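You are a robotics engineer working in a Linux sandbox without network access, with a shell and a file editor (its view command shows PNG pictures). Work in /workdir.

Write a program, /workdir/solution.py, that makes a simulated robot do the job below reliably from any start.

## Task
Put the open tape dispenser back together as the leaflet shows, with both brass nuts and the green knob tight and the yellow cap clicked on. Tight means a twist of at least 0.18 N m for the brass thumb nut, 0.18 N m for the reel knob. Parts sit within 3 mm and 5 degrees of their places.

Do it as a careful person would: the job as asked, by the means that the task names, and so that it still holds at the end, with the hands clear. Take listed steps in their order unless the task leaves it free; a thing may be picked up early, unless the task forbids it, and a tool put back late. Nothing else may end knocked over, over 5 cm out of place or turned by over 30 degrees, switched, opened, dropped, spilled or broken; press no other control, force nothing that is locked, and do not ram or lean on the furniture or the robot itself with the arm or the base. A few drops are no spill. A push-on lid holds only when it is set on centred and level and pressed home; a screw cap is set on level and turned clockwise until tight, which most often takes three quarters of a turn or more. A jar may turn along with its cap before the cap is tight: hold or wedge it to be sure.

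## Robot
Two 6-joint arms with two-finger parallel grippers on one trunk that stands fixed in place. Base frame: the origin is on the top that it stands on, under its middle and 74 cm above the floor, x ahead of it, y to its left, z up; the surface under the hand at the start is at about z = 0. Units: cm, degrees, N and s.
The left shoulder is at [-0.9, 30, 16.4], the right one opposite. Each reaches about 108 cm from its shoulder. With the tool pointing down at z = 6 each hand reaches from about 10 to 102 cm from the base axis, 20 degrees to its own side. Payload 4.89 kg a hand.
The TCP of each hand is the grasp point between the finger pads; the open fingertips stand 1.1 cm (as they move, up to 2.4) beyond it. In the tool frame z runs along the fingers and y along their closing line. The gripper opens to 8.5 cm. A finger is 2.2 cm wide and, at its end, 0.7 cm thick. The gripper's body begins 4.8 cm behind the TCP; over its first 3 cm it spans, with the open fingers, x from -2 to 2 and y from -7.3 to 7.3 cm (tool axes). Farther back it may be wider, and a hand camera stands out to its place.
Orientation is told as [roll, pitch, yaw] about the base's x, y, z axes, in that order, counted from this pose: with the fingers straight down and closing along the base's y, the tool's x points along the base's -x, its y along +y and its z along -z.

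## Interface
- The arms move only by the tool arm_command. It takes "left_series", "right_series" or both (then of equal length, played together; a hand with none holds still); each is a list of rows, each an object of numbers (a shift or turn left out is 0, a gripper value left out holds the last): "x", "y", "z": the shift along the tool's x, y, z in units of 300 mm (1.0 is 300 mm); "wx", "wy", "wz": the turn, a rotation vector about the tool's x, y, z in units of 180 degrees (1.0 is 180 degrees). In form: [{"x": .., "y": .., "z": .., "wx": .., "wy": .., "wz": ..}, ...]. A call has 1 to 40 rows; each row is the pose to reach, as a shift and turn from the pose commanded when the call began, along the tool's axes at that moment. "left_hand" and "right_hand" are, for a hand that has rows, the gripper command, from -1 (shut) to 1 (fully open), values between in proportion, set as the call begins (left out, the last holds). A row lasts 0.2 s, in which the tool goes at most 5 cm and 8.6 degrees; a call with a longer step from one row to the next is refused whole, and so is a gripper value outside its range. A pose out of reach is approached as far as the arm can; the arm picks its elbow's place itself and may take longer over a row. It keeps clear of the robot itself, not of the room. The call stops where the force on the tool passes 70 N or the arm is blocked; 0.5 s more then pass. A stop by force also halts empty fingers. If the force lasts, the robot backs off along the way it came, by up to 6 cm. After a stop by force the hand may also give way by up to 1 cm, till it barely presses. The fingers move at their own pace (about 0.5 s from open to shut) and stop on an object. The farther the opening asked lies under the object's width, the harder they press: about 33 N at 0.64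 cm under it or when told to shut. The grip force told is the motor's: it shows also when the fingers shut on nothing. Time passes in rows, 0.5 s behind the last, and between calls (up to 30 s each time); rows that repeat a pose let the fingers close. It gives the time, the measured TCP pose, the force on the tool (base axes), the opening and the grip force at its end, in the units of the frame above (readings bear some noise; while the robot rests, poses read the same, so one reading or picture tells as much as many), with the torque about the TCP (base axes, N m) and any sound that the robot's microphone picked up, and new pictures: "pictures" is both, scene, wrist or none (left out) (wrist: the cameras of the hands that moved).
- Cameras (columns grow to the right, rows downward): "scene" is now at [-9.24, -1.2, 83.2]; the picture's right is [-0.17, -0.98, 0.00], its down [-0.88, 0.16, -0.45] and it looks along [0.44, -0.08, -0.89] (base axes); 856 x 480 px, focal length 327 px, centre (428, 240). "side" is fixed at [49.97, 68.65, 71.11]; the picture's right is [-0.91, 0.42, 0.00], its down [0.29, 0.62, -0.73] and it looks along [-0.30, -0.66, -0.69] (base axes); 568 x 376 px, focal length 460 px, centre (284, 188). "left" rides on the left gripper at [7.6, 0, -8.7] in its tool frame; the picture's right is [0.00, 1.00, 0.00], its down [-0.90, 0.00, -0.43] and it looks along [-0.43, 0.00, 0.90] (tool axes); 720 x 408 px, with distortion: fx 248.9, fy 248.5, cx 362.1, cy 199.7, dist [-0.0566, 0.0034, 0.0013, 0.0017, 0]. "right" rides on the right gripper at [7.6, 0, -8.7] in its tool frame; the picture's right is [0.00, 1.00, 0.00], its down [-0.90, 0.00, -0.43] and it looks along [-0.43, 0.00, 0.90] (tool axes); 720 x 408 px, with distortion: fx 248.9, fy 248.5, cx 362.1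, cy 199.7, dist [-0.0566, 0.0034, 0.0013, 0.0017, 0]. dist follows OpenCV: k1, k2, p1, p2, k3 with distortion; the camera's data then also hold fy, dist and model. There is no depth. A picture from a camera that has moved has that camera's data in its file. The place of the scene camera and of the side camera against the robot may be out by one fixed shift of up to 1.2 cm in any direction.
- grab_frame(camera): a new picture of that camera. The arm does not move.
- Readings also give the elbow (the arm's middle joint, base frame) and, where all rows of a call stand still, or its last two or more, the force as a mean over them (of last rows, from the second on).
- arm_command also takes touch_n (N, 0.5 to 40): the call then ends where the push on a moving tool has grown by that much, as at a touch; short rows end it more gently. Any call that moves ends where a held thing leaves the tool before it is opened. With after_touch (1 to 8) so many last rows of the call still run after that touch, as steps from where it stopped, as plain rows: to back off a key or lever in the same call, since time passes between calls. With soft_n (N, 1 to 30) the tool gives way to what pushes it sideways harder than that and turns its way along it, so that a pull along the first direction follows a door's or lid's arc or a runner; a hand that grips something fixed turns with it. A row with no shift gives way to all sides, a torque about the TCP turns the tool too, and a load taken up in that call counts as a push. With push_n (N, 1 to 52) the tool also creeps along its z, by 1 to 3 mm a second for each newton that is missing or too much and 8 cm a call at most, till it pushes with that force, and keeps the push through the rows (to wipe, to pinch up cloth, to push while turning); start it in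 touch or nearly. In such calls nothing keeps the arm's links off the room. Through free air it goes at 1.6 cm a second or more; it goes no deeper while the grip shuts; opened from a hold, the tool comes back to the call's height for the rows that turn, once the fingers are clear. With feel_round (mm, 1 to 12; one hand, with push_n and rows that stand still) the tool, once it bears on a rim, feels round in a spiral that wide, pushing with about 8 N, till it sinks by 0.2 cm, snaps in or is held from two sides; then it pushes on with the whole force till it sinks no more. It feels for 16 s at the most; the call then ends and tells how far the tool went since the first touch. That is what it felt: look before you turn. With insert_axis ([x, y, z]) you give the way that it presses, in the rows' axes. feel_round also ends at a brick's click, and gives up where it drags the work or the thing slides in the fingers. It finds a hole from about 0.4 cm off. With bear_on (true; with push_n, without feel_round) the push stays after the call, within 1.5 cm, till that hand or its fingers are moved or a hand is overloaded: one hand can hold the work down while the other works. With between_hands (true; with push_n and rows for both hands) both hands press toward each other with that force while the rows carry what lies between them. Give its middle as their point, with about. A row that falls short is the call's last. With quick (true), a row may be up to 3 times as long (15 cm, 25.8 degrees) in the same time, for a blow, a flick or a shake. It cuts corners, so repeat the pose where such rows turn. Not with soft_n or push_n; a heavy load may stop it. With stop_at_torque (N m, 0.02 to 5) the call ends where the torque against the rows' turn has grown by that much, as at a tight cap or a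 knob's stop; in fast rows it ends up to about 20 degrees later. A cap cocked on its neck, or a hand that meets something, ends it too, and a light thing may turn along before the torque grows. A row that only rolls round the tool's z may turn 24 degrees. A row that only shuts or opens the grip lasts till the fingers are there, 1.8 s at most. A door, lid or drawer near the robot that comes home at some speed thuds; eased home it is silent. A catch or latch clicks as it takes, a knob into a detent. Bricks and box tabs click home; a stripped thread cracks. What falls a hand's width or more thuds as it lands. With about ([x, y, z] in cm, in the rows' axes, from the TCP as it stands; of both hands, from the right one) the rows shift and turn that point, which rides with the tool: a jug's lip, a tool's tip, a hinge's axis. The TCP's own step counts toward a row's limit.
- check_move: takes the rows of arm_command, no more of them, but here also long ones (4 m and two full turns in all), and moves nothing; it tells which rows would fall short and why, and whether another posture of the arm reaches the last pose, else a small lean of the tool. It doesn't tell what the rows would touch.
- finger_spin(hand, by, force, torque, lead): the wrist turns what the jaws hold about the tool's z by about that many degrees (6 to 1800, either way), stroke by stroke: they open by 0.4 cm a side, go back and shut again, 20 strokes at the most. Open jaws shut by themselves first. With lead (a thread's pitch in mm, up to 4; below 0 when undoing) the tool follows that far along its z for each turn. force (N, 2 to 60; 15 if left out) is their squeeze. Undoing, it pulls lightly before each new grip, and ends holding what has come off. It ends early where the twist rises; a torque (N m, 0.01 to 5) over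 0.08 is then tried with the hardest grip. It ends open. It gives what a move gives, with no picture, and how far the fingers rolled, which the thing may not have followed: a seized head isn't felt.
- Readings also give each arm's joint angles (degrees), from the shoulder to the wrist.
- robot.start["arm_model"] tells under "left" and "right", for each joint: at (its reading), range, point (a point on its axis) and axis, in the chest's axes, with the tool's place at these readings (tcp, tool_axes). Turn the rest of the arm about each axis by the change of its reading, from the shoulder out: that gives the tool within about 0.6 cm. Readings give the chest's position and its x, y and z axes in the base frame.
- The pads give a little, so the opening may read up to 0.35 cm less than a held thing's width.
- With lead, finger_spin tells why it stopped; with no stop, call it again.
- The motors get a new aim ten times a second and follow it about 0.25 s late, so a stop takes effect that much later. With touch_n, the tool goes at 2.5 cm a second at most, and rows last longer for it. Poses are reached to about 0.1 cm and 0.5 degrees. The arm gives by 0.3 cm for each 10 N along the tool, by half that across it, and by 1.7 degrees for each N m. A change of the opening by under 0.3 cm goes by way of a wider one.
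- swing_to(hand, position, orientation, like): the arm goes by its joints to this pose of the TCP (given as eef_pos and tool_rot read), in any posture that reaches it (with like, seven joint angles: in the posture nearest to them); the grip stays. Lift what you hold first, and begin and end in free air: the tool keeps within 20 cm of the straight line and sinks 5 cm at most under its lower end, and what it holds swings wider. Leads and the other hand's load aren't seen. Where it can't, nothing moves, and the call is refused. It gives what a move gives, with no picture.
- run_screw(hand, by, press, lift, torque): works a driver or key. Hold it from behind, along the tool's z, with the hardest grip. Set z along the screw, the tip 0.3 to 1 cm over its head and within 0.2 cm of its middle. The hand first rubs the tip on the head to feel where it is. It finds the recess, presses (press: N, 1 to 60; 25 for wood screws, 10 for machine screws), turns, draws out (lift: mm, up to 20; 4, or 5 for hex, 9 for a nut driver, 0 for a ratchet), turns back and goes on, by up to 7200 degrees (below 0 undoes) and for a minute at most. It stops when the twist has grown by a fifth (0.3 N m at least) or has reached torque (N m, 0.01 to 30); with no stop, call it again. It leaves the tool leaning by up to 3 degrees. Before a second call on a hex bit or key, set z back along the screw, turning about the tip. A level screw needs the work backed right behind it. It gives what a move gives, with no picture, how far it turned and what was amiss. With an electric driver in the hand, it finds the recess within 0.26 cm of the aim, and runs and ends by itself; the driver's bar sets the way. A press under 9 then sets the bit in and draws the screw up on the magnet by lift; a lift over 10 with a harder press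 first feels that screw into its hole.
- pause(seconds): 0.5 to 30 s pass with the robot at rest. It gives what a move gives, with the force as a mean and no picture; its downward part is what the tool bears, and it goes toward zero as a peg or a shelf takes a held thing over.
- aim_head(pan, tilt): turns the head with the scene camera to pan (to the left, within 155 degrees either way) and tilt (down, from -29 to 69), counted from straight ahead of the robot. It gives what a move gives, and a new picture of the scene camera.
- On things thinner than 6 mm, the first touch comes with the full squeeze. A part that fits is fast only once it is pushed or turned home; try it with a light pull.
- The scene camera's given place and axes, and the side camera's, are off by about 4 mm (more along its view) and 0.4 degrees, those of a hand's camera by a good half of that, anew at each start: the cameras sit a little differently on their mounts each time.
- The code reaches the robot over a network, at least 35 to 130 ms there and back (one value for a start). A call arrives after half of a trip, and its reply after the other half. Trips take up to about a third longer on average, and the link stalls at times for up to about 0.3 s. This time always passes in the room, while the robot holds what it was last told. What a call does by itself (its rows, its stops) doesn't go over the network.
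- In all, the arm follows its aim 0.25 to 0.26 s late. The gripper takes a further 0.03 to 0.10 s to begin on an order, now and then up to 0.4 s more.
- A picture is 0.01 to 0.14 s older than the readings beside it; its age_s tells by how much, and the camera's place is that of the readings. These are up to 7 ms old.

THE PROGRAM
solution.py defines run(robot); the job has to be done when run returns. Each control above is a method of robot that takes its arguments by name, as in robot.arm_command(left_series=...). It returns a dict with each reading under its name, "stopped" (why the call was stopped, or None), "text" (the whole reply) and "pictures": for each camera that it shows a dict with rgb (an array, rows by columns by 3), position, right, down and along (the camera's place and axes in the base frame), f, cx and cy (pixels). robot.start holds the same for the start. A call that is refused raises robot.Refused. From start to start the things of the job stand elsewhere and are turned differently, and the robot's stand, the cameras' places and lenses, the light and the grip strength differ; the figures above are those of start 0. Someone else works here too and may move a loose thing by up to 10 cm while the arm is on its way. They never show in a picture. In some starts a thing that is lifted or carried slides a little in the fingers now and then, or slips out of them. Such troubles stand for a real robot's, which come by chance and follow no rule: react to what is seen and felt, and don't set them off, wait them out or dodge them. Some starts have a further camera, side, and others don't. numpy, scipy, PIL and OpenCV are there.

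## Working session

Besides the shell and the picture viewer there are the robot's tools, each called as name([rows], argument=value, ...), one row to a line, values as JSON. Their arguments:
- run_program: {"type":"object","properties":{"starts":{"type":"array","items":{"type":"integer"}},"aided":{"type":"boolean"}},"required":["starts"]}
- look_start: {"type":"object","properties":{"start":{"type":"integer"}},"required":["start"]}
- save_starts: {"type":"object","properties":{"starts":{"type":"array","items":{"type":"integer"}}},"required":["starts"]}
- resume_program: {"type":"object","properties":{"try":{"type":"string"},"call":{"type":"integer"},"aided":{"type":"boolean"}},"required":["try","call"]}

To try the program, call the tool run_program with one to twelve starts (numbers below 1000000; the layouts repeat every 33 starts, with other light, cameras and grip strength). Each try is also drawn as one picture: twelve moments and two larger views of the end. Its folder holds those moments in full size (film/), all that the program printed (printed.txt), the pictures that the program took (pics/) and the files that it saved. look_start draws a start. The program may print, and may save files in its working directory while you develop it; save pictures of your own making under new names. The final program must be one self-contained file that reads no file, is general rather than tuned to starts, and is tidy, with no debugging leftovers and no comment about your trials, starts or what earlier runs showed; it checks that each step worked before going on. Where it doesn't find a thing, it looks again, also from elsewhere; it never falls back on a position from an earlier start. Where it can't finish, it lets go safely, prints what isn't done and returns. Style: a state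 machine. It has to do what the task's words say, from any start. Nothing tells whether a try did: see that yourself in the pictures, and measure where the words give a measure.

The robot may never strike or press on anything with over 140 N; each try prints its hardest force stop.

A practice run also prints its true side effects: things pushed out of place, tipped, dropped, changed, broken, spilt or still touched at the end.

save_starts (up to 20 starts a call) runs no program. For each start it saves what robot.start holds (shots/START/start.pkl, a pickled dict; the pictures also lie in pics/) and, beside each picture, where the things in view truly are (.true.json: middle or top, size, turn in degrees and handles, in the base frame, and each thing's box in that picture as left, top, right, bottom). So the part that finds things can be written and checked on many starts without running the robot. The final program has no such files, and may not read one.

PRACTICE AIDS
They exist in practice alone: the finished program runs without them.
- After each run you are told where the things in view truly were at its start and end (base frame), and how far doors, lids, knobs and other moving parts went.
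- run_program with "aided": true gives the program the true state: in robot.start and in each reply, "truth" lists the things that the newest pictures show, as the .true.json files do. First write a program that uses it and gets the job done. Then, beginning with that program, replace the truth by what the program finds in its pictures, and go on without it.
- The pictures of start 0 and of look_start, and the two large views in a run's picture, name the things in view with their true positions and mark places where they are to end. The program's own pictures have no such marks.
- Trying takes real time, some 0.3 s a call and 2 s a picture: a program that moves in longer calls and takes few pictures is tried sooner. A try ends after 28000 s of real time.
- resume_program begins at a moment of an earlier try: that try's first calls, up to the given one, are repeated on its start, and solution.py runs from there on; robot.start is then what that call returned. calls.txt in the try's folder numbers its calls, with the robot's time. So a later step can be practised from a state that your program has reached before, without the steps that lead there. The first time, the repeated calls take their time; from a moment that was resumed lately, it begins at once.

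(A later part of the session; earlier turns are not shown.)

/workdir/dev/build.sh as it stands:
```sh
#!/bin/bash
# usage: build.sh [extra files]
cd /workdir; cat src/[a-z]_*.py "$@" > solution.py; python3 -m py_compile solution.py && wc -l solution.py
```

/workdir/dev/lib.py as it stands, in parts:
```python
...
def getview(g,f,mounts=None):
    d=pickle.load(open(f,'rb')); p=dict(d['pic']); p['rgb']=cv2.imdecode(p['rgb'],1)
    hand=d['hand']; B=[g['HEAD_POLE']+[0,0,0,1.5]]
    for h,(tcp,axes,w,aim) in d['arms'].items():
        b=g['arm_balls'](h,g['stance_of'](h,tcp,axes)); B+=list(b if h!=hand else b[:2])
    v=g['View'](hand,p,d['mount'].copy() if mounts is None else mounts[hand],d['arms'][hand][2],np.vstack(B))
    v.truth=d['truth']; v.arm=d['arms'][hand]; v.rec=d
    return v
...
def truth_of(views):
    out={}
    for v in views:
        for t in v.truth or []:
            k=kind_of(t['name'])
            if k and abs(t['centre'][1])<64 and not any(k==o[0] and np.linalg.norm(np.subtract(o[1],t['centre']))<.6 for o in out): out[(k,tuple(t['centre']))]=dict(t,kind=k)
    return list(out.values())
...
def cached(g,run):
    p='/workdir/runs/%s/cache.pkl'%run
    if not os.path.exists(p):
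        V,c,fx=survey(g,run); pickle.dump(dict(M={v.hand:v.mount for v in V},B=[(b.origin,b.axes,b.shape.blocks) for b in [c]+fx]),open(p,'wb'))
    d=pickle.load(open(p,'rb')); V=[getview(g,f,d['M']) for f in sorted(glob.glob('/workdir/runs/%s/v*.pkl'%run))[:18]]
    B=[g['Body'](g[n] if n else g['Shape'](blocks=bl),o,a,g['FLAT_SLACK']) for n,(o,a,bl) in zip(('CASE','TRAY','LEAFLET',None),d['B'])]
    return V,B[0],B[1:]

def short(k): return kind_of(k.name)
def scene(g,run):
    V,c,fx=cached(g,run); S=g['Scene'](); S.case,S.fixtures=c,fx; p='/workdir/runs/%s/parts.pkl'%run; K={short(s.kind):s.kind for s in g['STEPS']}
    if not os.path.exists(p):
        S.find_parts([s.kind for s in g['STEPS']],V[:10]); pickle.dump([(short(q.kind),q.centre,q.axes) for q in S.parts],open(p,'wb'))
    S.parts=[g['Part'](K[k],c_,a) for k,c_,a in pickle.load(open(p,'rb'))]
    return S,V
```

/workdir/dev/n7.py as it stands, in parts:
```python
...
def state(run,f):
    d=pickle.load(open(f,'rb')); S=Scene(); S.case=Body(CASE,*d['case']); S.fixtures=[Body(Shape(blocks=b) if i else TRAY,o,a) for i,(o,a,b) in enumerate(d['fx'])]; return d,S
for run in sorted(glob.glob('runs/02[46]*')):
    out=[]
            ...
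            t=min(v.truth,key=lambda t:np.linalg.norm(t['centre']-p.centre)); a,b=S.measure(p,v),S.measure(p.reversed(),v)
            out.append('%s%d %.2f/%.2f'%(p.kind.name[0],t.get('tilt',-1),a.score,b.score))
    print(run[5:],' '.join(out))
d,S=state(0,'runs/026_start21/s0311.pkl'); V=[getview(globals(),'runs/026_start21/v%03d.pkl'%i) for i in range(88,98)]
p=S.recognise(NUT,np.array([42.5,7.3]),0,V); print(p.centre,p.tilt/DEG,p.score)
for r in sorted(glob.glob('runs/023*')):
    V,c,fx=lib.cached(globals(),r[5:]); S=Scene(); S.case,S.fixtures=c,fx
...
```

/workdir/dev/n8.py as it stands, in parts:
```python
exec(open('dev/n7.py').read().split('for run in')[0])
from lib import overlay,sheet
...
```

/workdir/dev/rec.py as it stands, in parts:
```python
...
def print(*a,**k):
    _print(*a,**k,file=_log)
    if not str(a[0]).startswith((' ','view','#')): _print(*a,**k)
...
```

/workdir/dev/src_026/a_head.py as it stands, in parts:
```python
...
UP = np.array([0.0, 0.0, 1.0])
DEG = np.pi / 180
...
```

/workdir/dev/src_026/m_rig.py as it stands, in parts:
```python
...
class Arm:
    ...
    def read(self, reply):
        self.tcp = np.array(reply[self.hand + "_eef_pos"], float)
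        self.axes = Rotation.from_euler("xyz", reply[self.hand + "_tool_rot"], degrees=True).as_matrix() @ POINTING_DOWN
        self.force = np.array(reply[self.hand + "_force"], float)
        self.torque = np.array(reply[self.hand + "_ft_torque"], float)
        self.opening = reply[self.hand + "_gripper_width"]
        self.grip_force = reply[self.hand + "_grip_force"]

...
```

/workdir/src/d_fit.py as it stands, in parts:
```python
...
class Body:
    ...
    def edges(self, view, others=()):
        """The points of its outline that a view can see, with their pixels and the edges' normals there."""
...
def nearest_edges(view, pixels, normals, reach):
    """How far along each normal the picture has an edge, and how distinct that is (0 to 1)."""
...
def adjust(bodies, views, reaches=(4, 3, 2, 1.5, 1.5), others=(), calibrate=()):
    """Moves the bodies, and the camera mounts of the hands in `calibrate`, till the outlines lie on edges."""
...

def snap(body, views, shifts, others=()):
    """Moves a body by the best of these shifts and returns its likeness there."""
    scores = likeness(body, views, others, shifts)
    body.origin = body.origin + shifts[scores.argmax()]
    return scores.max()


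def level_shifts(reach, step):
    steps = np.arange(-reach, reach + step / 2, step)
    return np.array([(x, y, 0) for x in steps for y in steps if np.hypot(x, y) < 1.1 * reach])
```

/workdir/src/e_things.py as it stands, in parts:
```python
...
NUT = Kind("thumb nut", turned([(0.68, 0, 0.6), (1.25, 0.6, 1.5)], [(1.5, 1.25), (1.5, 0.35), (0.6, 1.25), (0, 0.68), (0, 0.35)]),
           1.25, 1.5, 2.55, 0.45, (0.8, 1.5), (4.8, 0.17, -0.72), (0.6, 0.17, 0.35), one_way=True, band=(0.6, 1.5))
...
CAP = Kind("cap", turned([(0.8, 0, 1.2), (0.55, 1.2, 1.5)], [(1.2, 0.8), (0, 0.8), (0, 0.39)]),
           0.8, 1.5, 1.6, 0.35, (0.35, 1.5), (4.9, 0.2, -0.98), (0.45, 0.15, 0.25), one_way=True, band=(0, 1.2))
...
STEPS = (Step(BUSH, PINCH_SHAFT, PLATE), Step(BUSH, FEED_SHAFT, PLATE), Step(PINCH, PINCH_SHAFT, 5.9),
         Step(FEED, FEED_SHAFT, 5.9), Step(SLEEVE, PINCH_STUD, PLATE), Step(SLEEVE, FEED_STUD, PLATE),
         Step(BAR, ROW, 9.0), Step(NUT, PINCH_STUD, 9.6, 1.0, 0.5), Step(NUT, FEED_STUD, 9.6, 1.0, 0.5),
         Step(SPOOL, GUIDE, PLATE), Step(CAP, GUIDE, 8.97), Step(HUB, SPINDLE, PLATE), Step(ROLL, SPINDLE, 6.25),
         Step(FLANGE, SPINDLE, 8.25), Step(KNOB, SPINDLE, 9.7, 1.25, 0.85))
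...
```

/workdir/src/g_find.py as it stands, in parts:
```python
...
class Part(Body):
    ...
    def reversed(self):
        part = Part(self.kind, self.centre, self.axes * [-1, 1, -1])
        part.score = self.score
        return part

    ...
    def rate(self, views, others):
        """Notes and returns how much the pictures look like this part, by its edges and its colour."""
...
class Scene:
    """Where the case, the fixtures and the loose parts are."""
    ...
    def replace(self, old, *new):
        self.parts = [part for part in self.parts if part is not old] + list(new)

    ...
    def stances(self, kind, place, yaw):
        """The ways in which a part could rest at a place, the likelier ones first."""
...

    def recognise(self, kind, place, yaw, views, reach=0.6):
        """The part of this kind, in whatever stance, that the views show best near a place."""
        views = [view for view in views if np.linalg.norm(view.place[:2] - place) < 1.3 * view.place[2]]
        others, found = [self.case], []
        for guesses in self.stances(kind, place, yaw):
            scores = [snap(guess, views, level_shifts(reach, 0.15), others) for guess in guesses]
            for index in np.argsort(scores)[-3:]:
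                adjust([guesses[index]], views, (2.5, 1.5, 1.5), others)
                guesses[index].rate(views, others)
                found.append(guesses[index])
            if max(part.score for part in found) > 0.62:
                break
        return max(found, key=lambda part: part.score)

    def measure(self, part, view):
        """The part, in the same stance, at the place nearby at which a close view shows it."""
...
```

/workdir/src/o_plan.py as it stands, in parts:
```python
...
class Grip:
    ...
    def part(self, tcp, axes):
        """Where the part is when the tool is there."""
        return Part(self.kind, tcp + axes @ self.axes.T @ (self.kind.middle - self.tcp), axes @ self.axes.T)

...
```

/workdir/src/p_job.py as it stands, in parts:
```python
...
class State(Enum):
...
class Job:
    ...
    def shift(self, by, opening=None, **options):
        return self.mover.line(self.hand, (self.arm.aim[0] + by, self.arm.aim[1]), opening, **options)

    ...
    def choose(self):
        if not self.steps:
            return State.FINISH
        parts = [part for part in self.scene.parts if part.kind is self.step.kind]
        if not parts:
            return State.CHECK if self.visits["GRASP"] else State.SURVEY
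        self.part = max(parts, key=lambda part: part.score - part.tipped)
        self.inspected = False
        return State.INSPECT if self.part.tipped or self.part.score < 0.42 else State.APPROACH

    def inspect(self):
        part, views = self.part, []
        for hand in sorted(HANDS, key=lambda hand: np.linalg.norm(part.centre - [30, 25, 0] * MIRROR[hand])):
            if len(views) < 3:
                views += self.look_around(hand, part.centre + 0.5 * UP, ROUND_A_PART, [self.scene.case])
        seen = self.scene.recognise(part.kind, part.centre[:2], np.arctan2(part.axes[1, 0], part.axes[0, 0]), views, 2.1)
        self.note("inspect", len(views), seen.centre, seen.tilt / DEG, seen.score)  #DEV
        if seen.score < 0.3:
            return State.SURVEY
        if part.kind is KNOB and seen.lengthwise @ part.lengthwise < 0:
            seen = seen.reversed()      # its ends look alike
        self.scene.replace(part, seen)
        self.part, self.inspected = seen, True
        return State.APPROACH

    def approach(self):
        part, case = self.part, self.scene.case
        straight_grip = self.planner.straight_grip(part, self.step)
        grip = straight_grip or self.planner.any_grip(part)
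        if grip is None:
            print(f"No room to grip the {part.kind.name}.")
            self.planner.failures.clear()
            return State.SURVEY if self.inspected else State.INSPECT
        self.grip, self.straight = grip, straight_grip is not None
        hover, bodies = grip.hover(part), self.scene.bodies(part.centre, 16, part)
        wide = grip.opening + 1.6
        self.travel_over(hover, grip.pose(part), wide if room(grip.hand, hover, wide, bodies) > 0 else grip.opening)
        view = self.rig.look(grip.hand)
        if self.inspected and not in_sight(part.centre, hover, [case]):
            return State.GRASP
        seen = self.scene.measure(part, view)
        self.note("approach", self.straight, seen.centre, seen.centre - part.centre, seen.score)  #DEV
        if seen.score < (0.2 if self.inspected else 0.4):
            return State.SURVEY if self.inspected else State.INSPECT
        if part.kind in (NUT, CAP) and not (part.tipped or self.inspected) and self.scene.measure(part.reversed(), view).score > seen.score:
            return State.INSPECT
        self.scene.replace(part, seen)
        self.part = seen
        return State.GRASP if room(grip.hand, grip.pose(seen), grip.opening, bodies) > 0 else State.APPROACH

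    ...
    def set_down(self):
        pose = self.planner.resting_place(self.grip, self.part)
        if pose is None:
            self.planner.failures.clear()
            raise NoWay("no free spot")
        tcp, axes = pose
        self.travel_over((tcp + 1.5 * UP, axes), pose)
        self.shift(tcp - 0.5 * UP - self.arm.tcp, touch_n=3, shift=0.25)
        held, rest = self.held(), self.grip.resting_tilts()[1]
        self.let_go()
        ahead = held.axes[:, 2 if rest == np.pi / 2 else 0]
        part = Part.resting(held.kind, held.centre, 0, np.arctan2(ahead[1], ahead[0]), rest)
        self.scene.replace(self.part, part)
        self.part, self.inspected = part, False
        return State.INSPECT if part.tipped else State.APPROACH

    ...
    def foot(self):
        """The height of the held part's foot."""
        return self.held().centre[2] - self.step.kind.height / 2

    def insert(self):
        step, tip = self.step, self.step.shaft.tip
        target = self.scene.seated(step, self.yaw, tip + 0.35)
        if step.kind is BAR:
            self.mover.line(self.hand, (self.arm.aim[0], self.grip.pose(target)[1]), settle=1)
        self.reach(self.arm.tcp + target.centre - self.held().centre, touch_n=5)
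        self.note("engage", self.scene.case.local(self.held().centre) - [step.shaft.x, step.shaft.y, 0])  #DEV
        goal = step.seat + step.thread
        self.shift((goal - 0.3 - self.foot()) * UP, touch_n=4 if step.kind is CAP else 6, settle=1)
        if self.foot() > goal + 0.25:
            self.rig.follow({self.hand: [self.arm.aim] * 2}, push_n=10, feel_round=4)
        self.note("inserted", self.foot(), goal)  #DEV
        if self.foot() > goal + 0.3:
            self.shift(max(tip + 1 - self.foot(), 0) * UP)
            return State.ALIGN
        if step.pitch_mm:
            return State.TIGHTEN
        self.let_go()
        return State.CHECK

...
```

View /workdir/pics/a.png

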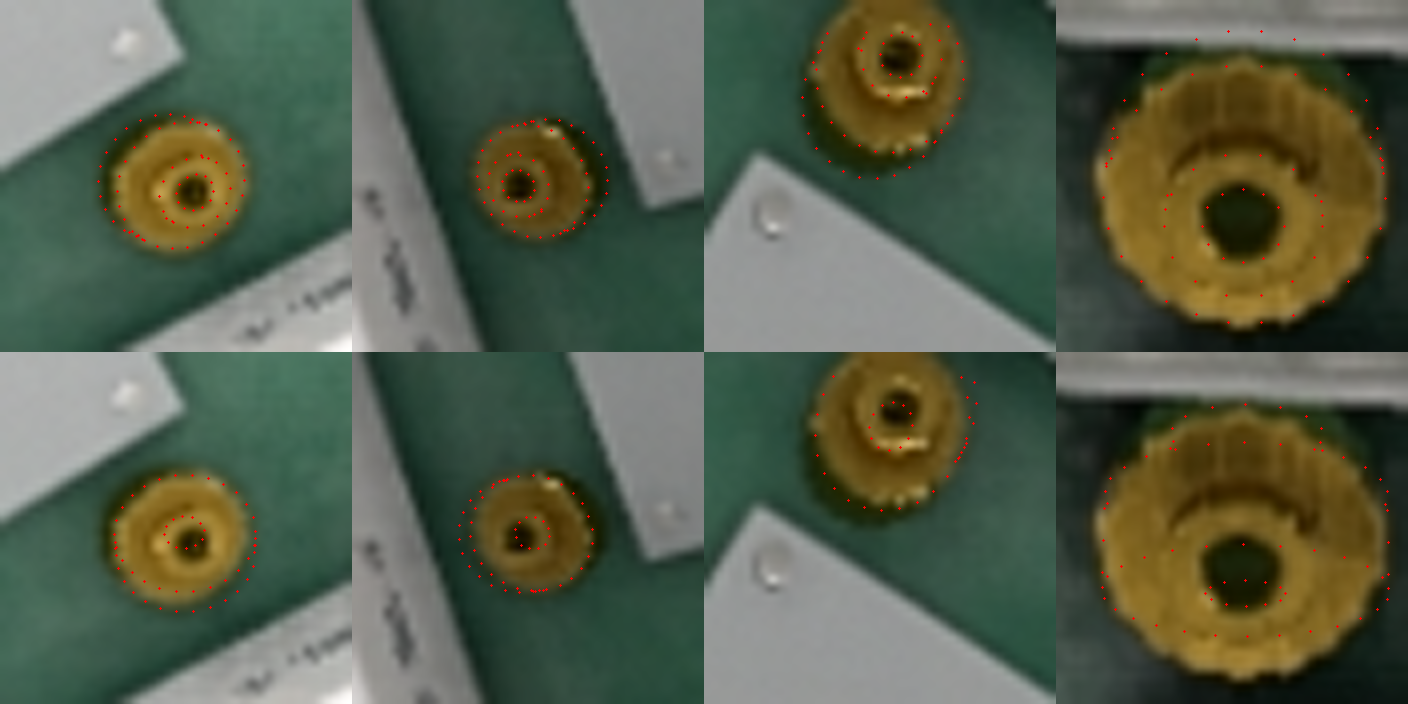

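```bash
cd /workdir; cat > dev/n9.py <<'E'
exec(open('dev/n7.py').read().split('for run in')[0])
def sharp(body,views,others,s=.6):
    tot,n=0,5
    for v in views:
        _,px,nm=body.edges(v,others)
        if len(px):
            miss,w=nearest_edges(v,px,nm,2); tot+=(w*np.exp(-(miss/s)**2/2)).sum(); n+=len(px)
    return tot/n
def per(S,kind,t,views):
    place=np.array(t['centre'][:2])+.1
    views=[v for v in views if np.linalg.norm(v.place[:2]-place)<1.3*v.place[2]]; o=[]
    for G in S.stances(kind,place,0):
        sc=[snap(g,views,level_shifts(.6,.15),[S.case]) for g in G]
        for i in np.argsort(sc)[-3:]:
            adjust([G[i]],views,(2.5,1.5,1.5),[S.case]); G[i].rate(views,[S.case]); o.append(G[i])
    tt=t['tilt'] if kind.one_way else min(t['tilt'],180-t['tilt'])
    ok=np.array([abs(p.tilt/DEG-tt)<15 and np.linalg.norm(p.centre-t['centre'])<.45 for p in o]); M=np.array([[p.score,sharp(p,views,[S.case]),sharp(p,views,[S.case],.35)] for p in o]); M=np.c_[M,M[:,0]+M[:,1]]
    if not ok.any(): return np.full(4,-9.)
    return M[ok].max(0)-M[~ok].max(0)
d,S=state(0,'runs/026_start21/s0311.pkl'); V=[getview(globals(),'runs/026_start21/v%03d.pkl'%i) for i in range(88,99)]
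print(per(S,NUT,dict(centre=[42.5,7.4,.8],tilt=180),V[:10]))
K={lib.short(s.kind):s.kind for s in STEPS}; R={}
for r in sorted(glob.glob('runs/023*')):
    V,c,fx=lib.cached(globals(),r[5:]); S=Scene(); S.case,S.fixtures=c,fx
    for t in lib.truth_of(V):
        if t['kind']!='case' and K[t['kind']].rolls:
            m=per(S,K[t['kind']],t,V[:10]); R.setdefault(t['kind'],[]).append(m)
            if m.min()<.03 or t['tilt']>5: print(r[-2:],t['kind'],t['tilt'],m)
for k,m in R.items(): print(k,np.min(m,0),np.median(m,0))
E
python3 dev/n9.py
```

```text
[-0.067  0.126  0.141  0.081]
33 bush 0 [0.316 0.058 0.012 0.374]
33 feed 90 [0.463 0.223 0.173 0.687]
33 nut 0 [0.005 0.117 0.151 0.122]
33 nut 0 [-0.008  0.095  0.125  0.087]
36 pinch 90 [0.225 0.216 0.148 0.44 ]
40 nut 0 [0.017 0.071 0.064 0.087]
42 bush 41 [0.02  0.013 0.027 0.039]
42 nut 0 [0.019 0.203 0.207 0.23 ]
50 sleeve 90 [0.025 0.058 0.051 0.101]
50 sleeve 90 [0.064 0.063 0.092 0.127]
51 sleeve 90 [0.214 0.24  0.203 0.454]
51 nut 0 [0.007 0.084 0.058 0.091]
54 sleeve 90 [0.359 0.26  0.237 0.619]
59 bush 43 [0.055 0.089 0.076 0.144]
63 bush 43 [-0.071  0.019  0.019 -0.026]
63 nut 0 [-0.063  0.065  0.054  0.018]
bush [-0.071  0.013  0.012 -0.026] [0.344 0.194 0.183 0.572]
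sleeve [0.025 0.058 0.051 0.101] [0.54  0.332 0.243 0.892]
feed [0.247 0.223 0.173 0.471] [0.389 0.329 0.27  0.711]
pinch [0.225 0.209 0.148 0.44 ] [0.4   0.331 0.266 0.781]
spool [0.43  0.311 0.222 0.74 ] [0.527 0.359 0.305 0.9  ]
nut [-0.063  0.065  0.054  0.018] [0.08  0.148 0.144 0.257]
cap [0.084 0.083 0.033 0.228] [0.13  0.178 0.159 0.339]
knob [0.327 0.254 0.175 0.595] [0.481 0.327 0.279 0.81 ]
```

```bash
cd /workdir; python3 - <<'E'
def sub(f,a,b,n=1):
    s=open(f).read(); assert s.count(a)>=1,(f,a); open(f,'w').write(s.replace(a,b,n))
sub('src/d_fit.py','''def snap(''','''def exactness(body, views, others=()):
    """The share of a body's visible outline that has an edge within less than a pixel."""
    total, count = 0.0, 5
    for view in views:
        points, pixels, normals = body.edges(view, others)
        if len(points):
            miss, weight = nearest_edges(view, pixels, normals, 2)
            total, count = total + weight @ np.exp(-1.4 * miss ** 2), count + len(points)
    return total / count


def snap(''')
f='src/g_find.py'
sub(f,'''    def recognise(self, kind, place, yaw, views, reach=0.6):
        """The part of this kind, in whatever stance, that the views show best near a place."""''','''    def recognise(self, kind, place, yaw, views, reach=0.6, enough=0.62):
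        """The part of this kind, in whatever stance, that the views show best near a place, or well enough."""''')
sub(f,'''for part in found) > 0.62:
                break
        return max(found, key=lambda part: part.score)''','''for part in found) > enough:
                break
        return self.likeliest(found, views)

    def likeliest(self, parts, views):
        return max(parts, key=lambda part: exactness(part, views, [self.case]) + 0.3 * part.score)''')
f='src/p_job.py'
sub(f,'views, 2.1)','views, 2.1, 1)')
sub(f,'''        if part.kind in (NUT, CAP) and not (part.tipped or self.inspected) and self.scene.measure(part.reversed(), view).score > seen.score:
            return State.INSPECT
''','''        if part.kind in (NUT, CAP) and not (part.tipped or self.inspected):
            if self.scene.likeliest([seen, self.scene.measure(part.reversed(), view)], [view]) is not seen:
                return State.INSPECT
''')
sub(f,'''State.INSPECT if self.part.tipped or self.part.score < 0.42 else''','''State.INSPECT if self.part.tipped or self.part.score < 0.42 or self.visits["GRASP"] else''')
sub(f,'''        return State.INSPECT if part.tipped else State.APPROACH''','''        return State.INSPECT if part.tipped or self.visits["INSERT"] else State.APPROACH''')
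sub(f,'''            self.shift(max(tip + 1 - self.foot(), 0) * UP)
            return State.ALIGN''','''            self.shift(max(tip + 1 - self.foot(), 0) * UP)
            return State.ALIGN if self.visits["INSERT"] % 2 else State.SET_DOWN''')
E
sed -i 's/a.score,b.score))/exactness(a,[v],[S.case])+.3*a.score,exactness(b,[v],[S.case])+.3*b.score))/' dev/n7.py; python3 dev/n7.py | cut -c1-200; sed -n '/^class Job/,/the states/p' src/p_job.py | head -50
```

```text
024_start0 
024_start10 t0 0.79/0.35 t0 0.87/0.46 c0 0.97/0.73
024_start2 t0 0.92/0.44 t0 0.92/0.46 c0 0.77/0.58
026_start0 t0 0.74/0.42 t0 0.75/0.45 c0 0.90/0.68
026_start11 t0 0.60/0.38 t0 0.73/0.38 t0 0.82/0.44 c0 0.89/0.69
026_start17 
026_start18 
026_start19 t0 0.80/0.41 t0 0.89/0.42 c0 0.92/0.69 c0 0.94/0.70 c0 0.96/0.68 c0 0.93/0.70
026_start21 t0 0.81/0.38 t0 0.85/0.38 t0 0.68/0.30 t0 0.87/0.41 t180 0.62/0.72 t180 0.62/0.80 t180 0.61/0.77 t180 0.61/0.76 t180 0.64/0.81
026_start26 
026_start3 t0 0.90/0.46 t0 0.86/0.41 c0 0.96/0.68 c0 0.98/0.72
026_start30 
026_start5 t0 0.89/0.39 t0 0.78/0.42 t0 0.81/0.42 c0 0.95/0.70
026_start7 t0 0.83/0.44 t0 0.80/0.48 c0 0.99/0.71 c0 0.89/0.66
026_start9 t0 0.87/0.40 t0 0.78/0.36 c0 0.92/0.68
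[42.462  7.482  0.75 ] 180.0 0.5783924832593905
33 ['nut t0 0.67 e0.14', 'nut t0 0.68 e0.14', 'cap t0 0.85 e0.09']
36 ['nut t0 0.83 e0.11', 'nut t0 0.82 e0.06', 'cap t0 0.82 e0.09']
38 ['nut t0 0.71 e0.05', 'nut t0 0.78 e0.09', 'cap t0 0.83 e0.06']
40 ['nut t0 0.71 e0.06', 'nut t0 0.64 e0.16', 'cap t0 0.80 e0.05']
42 ['nut t0 0.78 e0.06', 'nut t0 0.62 e0.14', 'cap t0 0.76 e0.12']
44 ['nut t0 0.75 e0.06', 'nut t0 0.72 e0.10', 'cap t0 0.84 e0.06']
50 ['nut t0 0.81 e0.06', 'nut t0 0.75 e0.05', 'cap t0 0.78 e0.08']
51 ['nut t0 0.61 e0.08', 'nut t0 0.65 e0.16', 'cap t0 0.65 e0.09']
52 ['nut t0 0.66 e0.09', 'nut t0 0.60 e0.10', 'cap t0 0.76 e0.14']
54 ['nut t0 0.76 e0.08', 'nut t0 0.72 e0.06', 'cap t0 0.83 e0.08']
59 ['nut t0 0.67 e0.05', 'nut t0 0.78 e0.10', 'cap t0 0.81 e0.07']
63 ['nut t0 0.81 e0.06', 'nut t0 0.54 e0.07', 'cap t0 0.85 e0.13']
class Job:
    """The state machine. Each state is the method of its name, and returns the next state."""

    def __init__(self, robot):
        self.rig = Rig(robot)
        self.mover = Mover(self.rig, [UNSEEN])
        self.scene = Scene()
        self.planner = Planner(self.scene)
        self.steps = list(STEPS)
        self.visits = Counter()
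        self.part = self.grip = None
        self.holding = self.straight = self.inspected = self.tight = False
        self.yaw = 0.0

    def run(self):
        state = State.SURVEY
        while state is not State.END:
            self.visits[state.name] += 1
            if self.visits[state.name] > MOST_VISITS.get(state.name, np.inf):
                print(f"Giving up: {state.name.lower()} was tried too often.")
                state = State.FINISH
            self.note(state)  #DEV
            try:
                state = getattr(self, state.name.lower())()
            except Dropped:
                print(f"The {self.grip.kind.name} left the fingers.")
                self.let_go()
                state = State.CHECK if state in (State.INSERT, State.TIGHTEN) else State.SURVEY
            except (NoWay, self.rig.robot.Refused) as reason:
                print(f"No way in {state.name.lower()}: {reason}")
                state = State.END if state is State.FINISH else State.SET_DOWN if self.holding else State.CHOOSE if self.scene.case else State.SURVEY
        print("Not done: " + "; ".join(map(str, self.steps)) if self.steps else "The dispenser is put together.")

    # ------------------------------------------------------------ small moves and measures

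    @property
    def step(self):
        return self.steps[0]

    @property
    def hand(self):
        return self.grip.hand

    @property
    def arm(self):
        return self.rig.arms[self.hand]

    def held(self):
        return self.grip.part(self.arm.tcp, self.arm.axes)
```

```bash
cd /workdir && ls src dev runs | head -120 && dev/build.sh dev/rec.py && wc -l solution.py && python -m pyflakes solution.py; python -c "import solution"
```

```text
dev:
T10.py
base.py
build.sh
cover.py
fake.py
g1.py
g10.py
g2.py
g3.py
g4.py
g5.py
g6.py
g7.py
g8.py
g9.py
k1.py
k2.py
k3.py
lib.py
mont.py
moves.py
n1.py
n2.py
n3.py
n4.py
n5.py
n6.py
n7.py
n8.py
n9.py
p1.py
p2.py
p3.py
p4.py
p5.py
p6.py
p7.py
p8.py
q1.py
rec.py
show.sh
slides.py
src_026
sum.py
t1.py
t10.py
t11.py
t12.py
t13.py
t14.py
t2.py
t3.py
t4.py
t5.py
t6.py
t7.py
t8.py
t9.py
tight.py
util.py
v.py
x.py

runs:
003_start0
004_start0
005_start0
006_start0
006_start1
006_start17
006_start26
006_start3
006_start9
007_start10
008_start10
009_start10
010_start10
011_start10
012_start10
013_start10
014_start10
015_start10
016_start10
017_start10
018_start10
019_start10
020_start10
021_start10
022_start10
023_start33
023_start36
023_start38
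023_start40
023_start42
023_start44
023_start50
023_start51
023_start52
023_start54
023_start59
023_start63
024_start0
024_start10
024_start2
025_start10
026_start0
026_start11
026_start17
026_start18
026_start19
026_start21
026_start26
026_start3
026_start30
026_start5
026_start7
026_start9

src:
1724 solution.py
1724 solution.py
python3.13: No module named pyflakes
```

```bash
cd /workdir && cat src/p_job.py
```

```text
# ---------------------------------------------------------------- the job

SURVEY = [(28, 14, 28, -93, -11), (34, 17, 32, -42, -22), (47, 25, 33, 15, -12), (38, 58, 27, 88, -16), (38, 38, 27, 150, -14)]
ROUND_THE_CASE = [(-165, -15), (-75, 20), (15, -15), (95, 10)]
ROUND_A_PART = [(-120, -25), (-30, 10), (60, -25), (150, 10)]
UNSEEN = Body(Shape(blocks=[([63, -150, 0], [90, 150, 150]), ([54, -35, 0], [63, 40, 26])]), np.zeros(3))
SHUT, NEARLY_SHUT = 0.0, 0.6
SPIN_TORQUE, TIGHT, VERY_TIGHT = 0.22, 0.215, 0.36
MOST_VISITS = {"SURVEY": 10, "INSPECT": 20, "APPROACH": 30, "GRASP": 20, "SET_DOWN": 16, "ALIGN": 12, "TIGHTEN": 6, "PRESS": 4}


class State(Enum):
    SURVEY = auto()     # find the case, the fixtures and the loose parts
    CHOOSE = auto()     # pick the part for the next step
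    INSPECT = auto()    # look at a doubtful part from several sides
    APPROACH = auto()   # go over the part and measure its place
    GRASP = auto()
    SET_DOWN = auto()   # put the held part on a free spot, to take it anew
    ALIGN = auto()      # carry it over its shaft
    INSERT = auto()
    TIGHTEN = auto()
    PRESS = auto()
    CHECK = auto()      # see that it sits on its shaft
    FINISH = auto()
    END = auto()


class Job:
    """The state machine. Each state is the method of its name, and returns the next state."""

    def __init__(self, robot):
        self.rig = Rig(robot)
        self.mover = Mover(self.rig, [UNSEEN])
        self.scene = Scene()
        self.planner = Planner(self.scene)
        self.steps = list(STEPS)
        self.visits = Counter()
        self.part = self.grip = None
        self.holding = self.straight = self.inspected = self.tight = False
        self.yaw = 0.0

    def run(self):
        state = State.SURVEY
        while state is not State.END:
            self.visits[state.name] += 1
            if self.visits[state.name] > MOST_VISITS.get(state.name, np.inf):
                print(f"Giving up: {state.name.lower()} was tried too often.")
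                state = State.FINISH
            self.note(state)  #DEV
            try:
                state = getattr(self, state.name.lower())()
            except Dropped:
                print(f"The {self.grip.kind.name} left the fingers.")
                self.let_go()
                state = State.CHECK if state in (State.INSERT, State.TIGHTEN) else State.SURVEY
            except (NoWay, self.rig.robot.Refused) as reason:
                print(f"No way in {state.name.lower()}: {reason}")
                state = State.END if state is State.FINISH else State.SET_DOWN if self.holding else State.CHOOSE if self.scene.case else State.SURVEY
        print("Not done: " + "; ".join(map(str, self.steps)) if self.steps else "The dispenser is put together.")

    # ------------------------------------------------------------ small moves and measures

    @property
    def step(self):
        return self.steps[0]

    @property
    def hand(self):
        return self.grip.hand

    @property
    def arm(self):
        return self.rig.arms[self.hand]

    def held(self):
        return self.grip.part(self.arm.tcp, self.arm.axes)

    def shift(self, by, opening=None, **options):
        return self.mover.line(self.hand, (self.arm.aim[0] + by, self.arm.aim[1]), opening, **options)

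    def set_fingers(self, opening):
        return self.shift(0 * UP, opening, settle=3)

    def reach(self, tcp, **options):
        """Takes the TCP to a place nearby, making up for what the arm falls short."""
        reply = self.shift(tcp - self.arm.tcp, settle=1, **options)
        for _ in range(2):
            miss = tcp - self.arm.tcp
            if not reply["complete"] or (np.hypot(*miss[:2]) < 0.06 and abs(miss[2]) < 0.12):
                break
            reply = self.shift(miss, settle=1, **options)
        return reply["complete"]

    def travel_over(self, pose, goal, opening=None):
        """Takes the hand to a pose over its goal; a goal to which there is no way is not tried again."""
        try:
            self.mover.travel(self.hand, pose, opening, [goal])
        except NoWay:
            self.planner.failures.append((self.hand, goal))
            raise

    def take_up(self):
        self.holding = True
        self.mover.load[self.hand] = covering_balls(self.held(), self.arm.tcp, self.arm.axes)

    def let_go(self):
        """Opens the fingers and lifts them clear."""
        self.holding = False
        self.mover.load[self.hand] = np.zeros((0, 4))
        self.set_fingers(self.grip.opening)
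        self.shift(max(TALLEST_THING + 4.5 - self.arm.tcp[2], 0) * UP, settle=2)

    def look_around(self, hand, target, sides, past=(), distance=19):
        """Views of a target past these bodies, from these sides (yaw and tilt in degrees, as for the left hand)."""
        views = []
        for yaw, tilt in sides:
            poses = eye_poses(target, distance, yaw * DEG * MIRROR[hand][1], tilt * DEG)
            views.append(self.mover.peek(hand, (pose for pose in poses if in_sight(target, pose, past)), NEARLY_SHUT))
        return [view for view in views if view]

    def refit_case(self, views, others=()):
        """Corrects the case's place by close views; false if the case is not about there."""
        case = self.scene.case
        before = case.origin, case.axes
        snap(case, views, level_shifts(0.6, 0.1), others)
        adjust([case], views, others=others)
        self.note("case", case.origin - before[0], angle_between(case.axes, before[1]) / DEG, likeness(case, views, others))  #DEV
        if likeness(case, views, others) > 0.33:
            return True
        case.origin, case.axes = before
        return False

    def refit_grip(self, view, slack):
        """Corrects the grip by where a view shows the part between the fingers; slack is in tool axes."""
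        arm, part = self.arm, self.held()
        fingers = Body(Shape(blocks=gripper_boxes(arm.opening)[:-3]), arm.tcp, arm.axes)
        to_part = np.abs(part.axes.T @ arm.axes)
        part.slack = np.concatenate([to_part @ slack[:3], to_part @ slack[3:]])
        views = [view.unmasked()]
        adjust([part], views, (5, 3, 2, 1.5, 1.5), [fingers])
        self.note("grip", (part.centre - self.held().centre) @ arm.axes, part.tilt / DEG, likeness(part, views, [fingers]))  #DEV
        self.grip = Grip(self.hand, part, (arm.tcp, arm.axes), self.grip.opening)

    def twist(self):
        """Grips a nut or knob, turns it on by a few degrees and returns the greatest twist that it bore."""
        start, most = self.arm.aim, 0.0
        self.set_fingers(SHUT)
        for angle in (4, 8, 12):
            if most < VERY_TIGHT:
                self.mover.line(self.hand, (start[0], start[1] @ turn(angle * DEG * UP)))
                most = max(most, self.arm.torque[2])
        self.set_fingers(self.grip.opening)
        self.mover.line(self.hand, start)
        return most

    def comes_off(self):
        """Grips a nut or knob and pulls lightly; true if it comes up its shaft."""
        self.shift(-0.2 * UP)
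        self.set_fingers(SHUT)
        return self.arm.opening > self.grip.kind.width - 0.4 and self.shift(UP, touch_n=3, shift=0.1)["complete"]

    # ------------------------------------------------------------ the states

    def survey(self):
        scene, views = self.scene, []
        first = scene.case is None
        if first:
            self.rig.call("aim_head", pan=0, tilt=60)
            self.mover.draw_in()
        wander = (self.visits["SURVEY"] - 1) * 2.4
        for hand, (x, y, z, yaw, tilt) in itertools.product(HANDS, SURVEY):
            place = np.array([x, y, z]) + min(wander, 5) * heading(wander + x)
            yaw += min(10 * wander, 30) * np.sin(wander)
            poses = [(each * MIRROR[hand], tool_axes(yaw * DEG * MIRROR[hand][1], tilt * DEG)) for each in (place, np.array([x, y, z]))]
            views.append(self.mover.peek(hand, poses, NEARLY_SHUT))
        views = [view for view in views if view]
        case = find_case(CASE if first else scene.case.shape, views)
        fixtures = find_fixtures(views, case)
        self.mover.solids = [case, *fixtures]
        if first:
            for hand in HANDS[::-1]:
                close = self.look_around(hand, case.origin + 7 * UP, ROUND_THE_CASE)
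                self.rig.arms[hand].mount[:] = 0
                adjust([case], close, (12, 8, 5, 3, 2, 1.5, 1.5), calibrate=[hand] if close else [])
            for fixture in fixtures[:2]:
                adjust([fixture], views, others=[case])
        self.note("survey case", case.origin, likeness(case, views))  #DEV
        if likeness(case, views) < 0.35:
            return State.SURVEY
        scene.case, scene.fixtures = case, fixtures
        scene.find_parts([step.kind for step in self.steps], views)
        return State.CHOOSE

    def choose(self):
        if not self.steps:
            return State.FINISH
        parts = [part for part in self.scene.parts if part.kind is self.step.kind]
        if not parts:
            return State.CHECK if self.visits["GRASP"] else State.SURVEY
        self.part = max(parts, key=lambda part: part.score - part.tipped)
        self.inspected = False
        return State.INSPECT if self.part.tipped or self.part.score < 0.42 or self.visits["GRASP"] else State.APPROACH

    def inspect(self):
        part, views = self.part, []
        for hand in sorted(HANDS, key=lambda hand: np.linalg.norm(part.centre - [30, 25, 0] * MIRROR[hand])):
            if len(views) < 3:
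                views += self.look_around(hand, part.centre + 0.5 * UP, ROUND_A_PART, [self.scene.case])
        seen = self.scene.recognise(part.kind, part.centre[:2], np.arctan2(part.axes[1, 0], part.axes[0, 0]), views, 2.1, 1)
        self.note("inspect", len(views), seen.centre, seen.tilt / DEG, seen.score)  #DEV
        if seen.score < 0.3:
            return State.SURVEY
        if part.kind is KNOB and seen.lengthwise @ part.lengthwise < 0:
            seen = seen.reversed()      # its ends look alike
        self.scene.replace(part, seen)
        self.part, self.inspected = seen, True
        return State.APPROACH

    def approach(self):
        part, case = self.part, self.scene.case
        straight_grip = self.planner.straight_grip(part, self.step)
        grip = straight_grip or self.planner.any_grip(part)
        if grip is None:
            print(f"No room to grip the {part.kind.name}.")
            self.planner.failures.clear()
            return State.SURVEY if self.inspected else State.INSPECT
        self.grip, self.straight = grip, straight_grip is not None
        hover, bodies = grip.hover(part), self.scene.bodies(part.centre, 16, part)
        wide = grip.opening + 1.6
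        self.travel_over(hover, grip.pose(part), wide if room(grip.hand, hover, wide, bodies) > 0 else grip.opening)
        view = self.rig.look(grip.hand)
        if self.inspected and not in_sight(part.centre, hover, [case]):
            return State.GRASP
        seen = self.scene.measure(part, view)
        self.note("approach", self.straight, seen.centre, seen.centre - part.centre, seen.score)  #DEV
        if seen.score < (0.2 if self.inspected else 0.4):
            return State.SURVEY if self.inspected else State.INSPECT
        if part.kind in (NUT, CAP) and not (part.tipped or self.inspected):
            if self.scene.likeliest([seen, self.scene.measure(part.reversed(), view)], [view]) is not seen:
                return State.INSPECT
        self.scene.replace(part, seen)
        self.part = seen
        return State.GRASP if room(grip.hand, grip.pose(seen), grip.opening, bodies) > 0 else State.APPROACH

    def grasp(self):
        part, arm = self.part, self.arm
        tcp, axes = self.grip.pose(part)
        above = max(part.centre[2] + part.kind.height / 2 + 0.6 - (tcp[2] - 2.4), 1.0)
        self.shift(tcp + above * UP - arm.tcp, self.grip.opening, settle=1)
        if self.reach(tcp, touch_n=5) or abs(arm.tcp[2] - tcp[2]) < 0.2:
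            self.set_fingers(SHUT)
            if -0.4 - 0.7 * (part.kind is SPOOL and part.tipped) < arm.opening - part.kind.width < 0.3:
                closing = arm.axes[:, 1]
                squared = turn(unit(np.cross(closing, part.lengthwise)) * np.arcsin(closing @ part.lengthwise))
                held = Part(part.kind, part.centre + closing * ((arm.tcp - tcp) @ closing), squared @ part.axes)
                self.grip = Grip(self.hand, held, (arm.tcp, arm.axes), self.grip.opening)
                self.refit_grip(self.rig.look(self.hand), np.array([0.1, 0, 0, 0, 0, 0]))
                self.take_up()
                if self.step.pitch_mm and np.linalg.norm((part.centre - self.scene.seated(self.step).centre)[:2]) < 0.5:
                    return State.TIGHTEN
                return State.ALIGN if self.straight else State.SET_DOWN
        self.planner.failures.append((self.hand, (tcp, axes)))
        self.let_go()
        return State.INSPECT

    def set_down(self):
        pose = self.planner.resting_place(self.grip, self.part)
        if pose is None:
            self.planner.failures.clear()
            raise NoWay("no free spot")
        tcp, axes = pose
        self.travel_over((tcp + 1.5 * UP, axes), pose)
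        self.shift(tcp - 0.5 * UP - self.arm.tcp, touch_n=3, shift=0.25)
        held, rest = self.held(), self.grip.resting_tilts()[1]
        self.let_go()
        ahead = held.axes[:, 2 if rest == np.pi / 2 else 0]
        part = Part.resting(held.kind, held.centre, 0, np.arctan2(ahead[1], ahead[0]), rest)
        self.scene.replace(self.part, part)
        self.part, self.inspected = part, False
        return State.INSPECT if part.tipped or self.visits["INSERT"] else State.APPROACH

    def align(self):
        step = self.step
        merit, self.yaw = self.planner.seating(self.grip, step)
        if merit == -np.inf:
            return State.SET_DOWN
        over, seated = (self.grip.pose(self.scene.seated(step, self.yaw, foot)) for foot in (max(step.shaft.tip + 2, 12.6), step.seat))
        self.travel_over(over, seated)
        if self.arm.opening < step.kind.width - 0.5:
            raise Dropped
        view = self.rig.look(self.hand)
        self.refit_grip(view, np.array([0.02, 0, 0.3, 0, 0.0, 0]))
        if not self.refit_case([view], [self.held()]):
            views = self.look_around(other(self.hand), self.scene.case.origin + 5 * UP, ROUND_THE_CASE, distance=30)
            moved = find_case(self.scene.case.shape, views)
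            self.scene.case.origin, self.scene.case.axes = moved.origin, moved.axes
            return State.ALIGN
        return State.INSERT

    def foot(self):
        """The height of the held part's foot."""
        return self.held().centre[2] - self.step.kind.height / 2

    def insert(self):
        step, tip = self.step, self.step.shaft.tip
        target = self.scene.seated(step, self.yaw, tip + 0.35)
        if step.kind is BAR:
            self.mover.line(self.hand, (self.arm.aim[0], self.grip.pose(target)[1]), settle=1)
        self.reach(self.arm.tcp + target.centre - self.held().centre, touch_n=5)
        self.note("engage", self.scene.case.local(self.held().centre) - [step.shaft.x, step.shaft.y, 0])  #DEV
        goal = step.seat + step.thread
        self.shift((goal - 0.3 - self.foot()) * UP, touch_n=4 if step.kind is CAP else 6, settle=1)
        if self.foot() > goal + 0.25:
            self.rig.follow({self.hand: [self.arm.aim] * 2}, push_n=10, feel_round=4)
        self.note("inserted", self.foot(), goal)  #DEV
        if self.foot() > goal + 0.3:
            self.shift(max(tip + 1 - self.foot(), 0) * UP)
            return State.ALIGN if self.visits["INSERT"] % 2 else State.SET_DOWN
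        if step.pitch_mm:
            return State.TIGHTEN
        self.let_go()
        return State.CHECK

    def tighten(self):
        step, arm = self.step, self.arm
        self.holding, axes = False, arm.aim[1]
        height = self.grip.pose(self.scene.seated(step, 0, step.seat + 0.2))[0][2]
        for _ in range(5):
            reply = self.rig.call("finger_spin", hand=self.hand, by=1080, force=15, torque=SPIN_TORQUE, lead=step.pitch_mm)
            arm.resync()
            back = stance_of(self.hand, np.array([*arm.tcp[:2], height]), axes)
            self.mover.play(self.hand, sweep(arm.stance, back, self.hand), self.grip.opening, settle=1)
            if "stopped:" in reply["text"]:
                break
        borne = [0.0]
        while not self.tight and len(borne) <= 6:
            borne.append(self.twist())
            self.tight = borne[-1] > VERY_TIGHT or min(borne[-2:]) > TIGHT
        self.note("twists", np.array(borne))  #DEV
        if max(borne) < 0.08 and self.comes_off():
            print(f"The {step.kind.name} does not take the thread; it is turned over.")
            self.grip = Grip(self.hand, self.held().reversed(), (arm.tcp, arm.axes), self.grip.opening)
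            self.take_up()
            return State.SET_DOWN
        self.let_go()
        return State.CHECK

    def press(self):
        axes = self.grip.pose(self.scene.seated(self.step, self.yaw))[1]
        top = self.scene.seated(self.step).origin + (CAP.height + fingertip(SHUT)) * UP
        self.mover.travel(self.hand, (top + 2.5 * UP, axes), SHUT, [(top, axes)])
        self.reach(top + 1.2 * UP)
        self.shift(-1.7 * UP, touch_n=15, shift=0.2)
        self.rig.cap_clicked |= self.arm.tcp[2] < top[2] + 0.1
        self.let_go()
        return State.CHECK

    def check(self):
        step, scene = self.step, self.scene
        seat = scene.seated(step)
        views = [self.rig.look(self.hand)] if np.linalg.norm((self.arm.tcp - seat.centre)[:2]) < 6 else []
        for more in ([], ROUND_THE_CASE):
            views += self.look_around(self.hand, seat.centre, more)
            if views:
                self.refit_case(views, [seat])
                part = scene.on_shaft(step, views)
                self.note("check", len(views), part.origin[2], step.seat, part.score)  #DEV
                seated = part.score > 0.35 and part.origin[2] < step.seat + 0.25
                if seated:
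                    break
        if not views or part.score < 0.35:
            return State.SURVEY
        scene.replace(self.part, *[part] * (not seated))
        self.part = part
        if step.kind is CAP and not self.rig.cap_clicked:
            return State.PRESS
        if not seated or (step.pitch_mm and not self.tight):
            return State.APPROACH
        scene.add_to_case(self.steps.pop(0))
        self.visits.clear()
        self.planner.failures.clear()
        self.tight = False
        return State.CHOOSE

    def finish(self):
        if self.holding:
            with contextlib.suppress(NoWay, Dropped):
                self.set_down()
        if self.holding:
            with contextlib.suppress(Dropped):
                self.shift(-self.arm.tcp[2] * UP, touch_n=3)
            self.let_go()
        self.mover.draw_in()
        return State.END


def run(robot):
    Job(robot).run()
```

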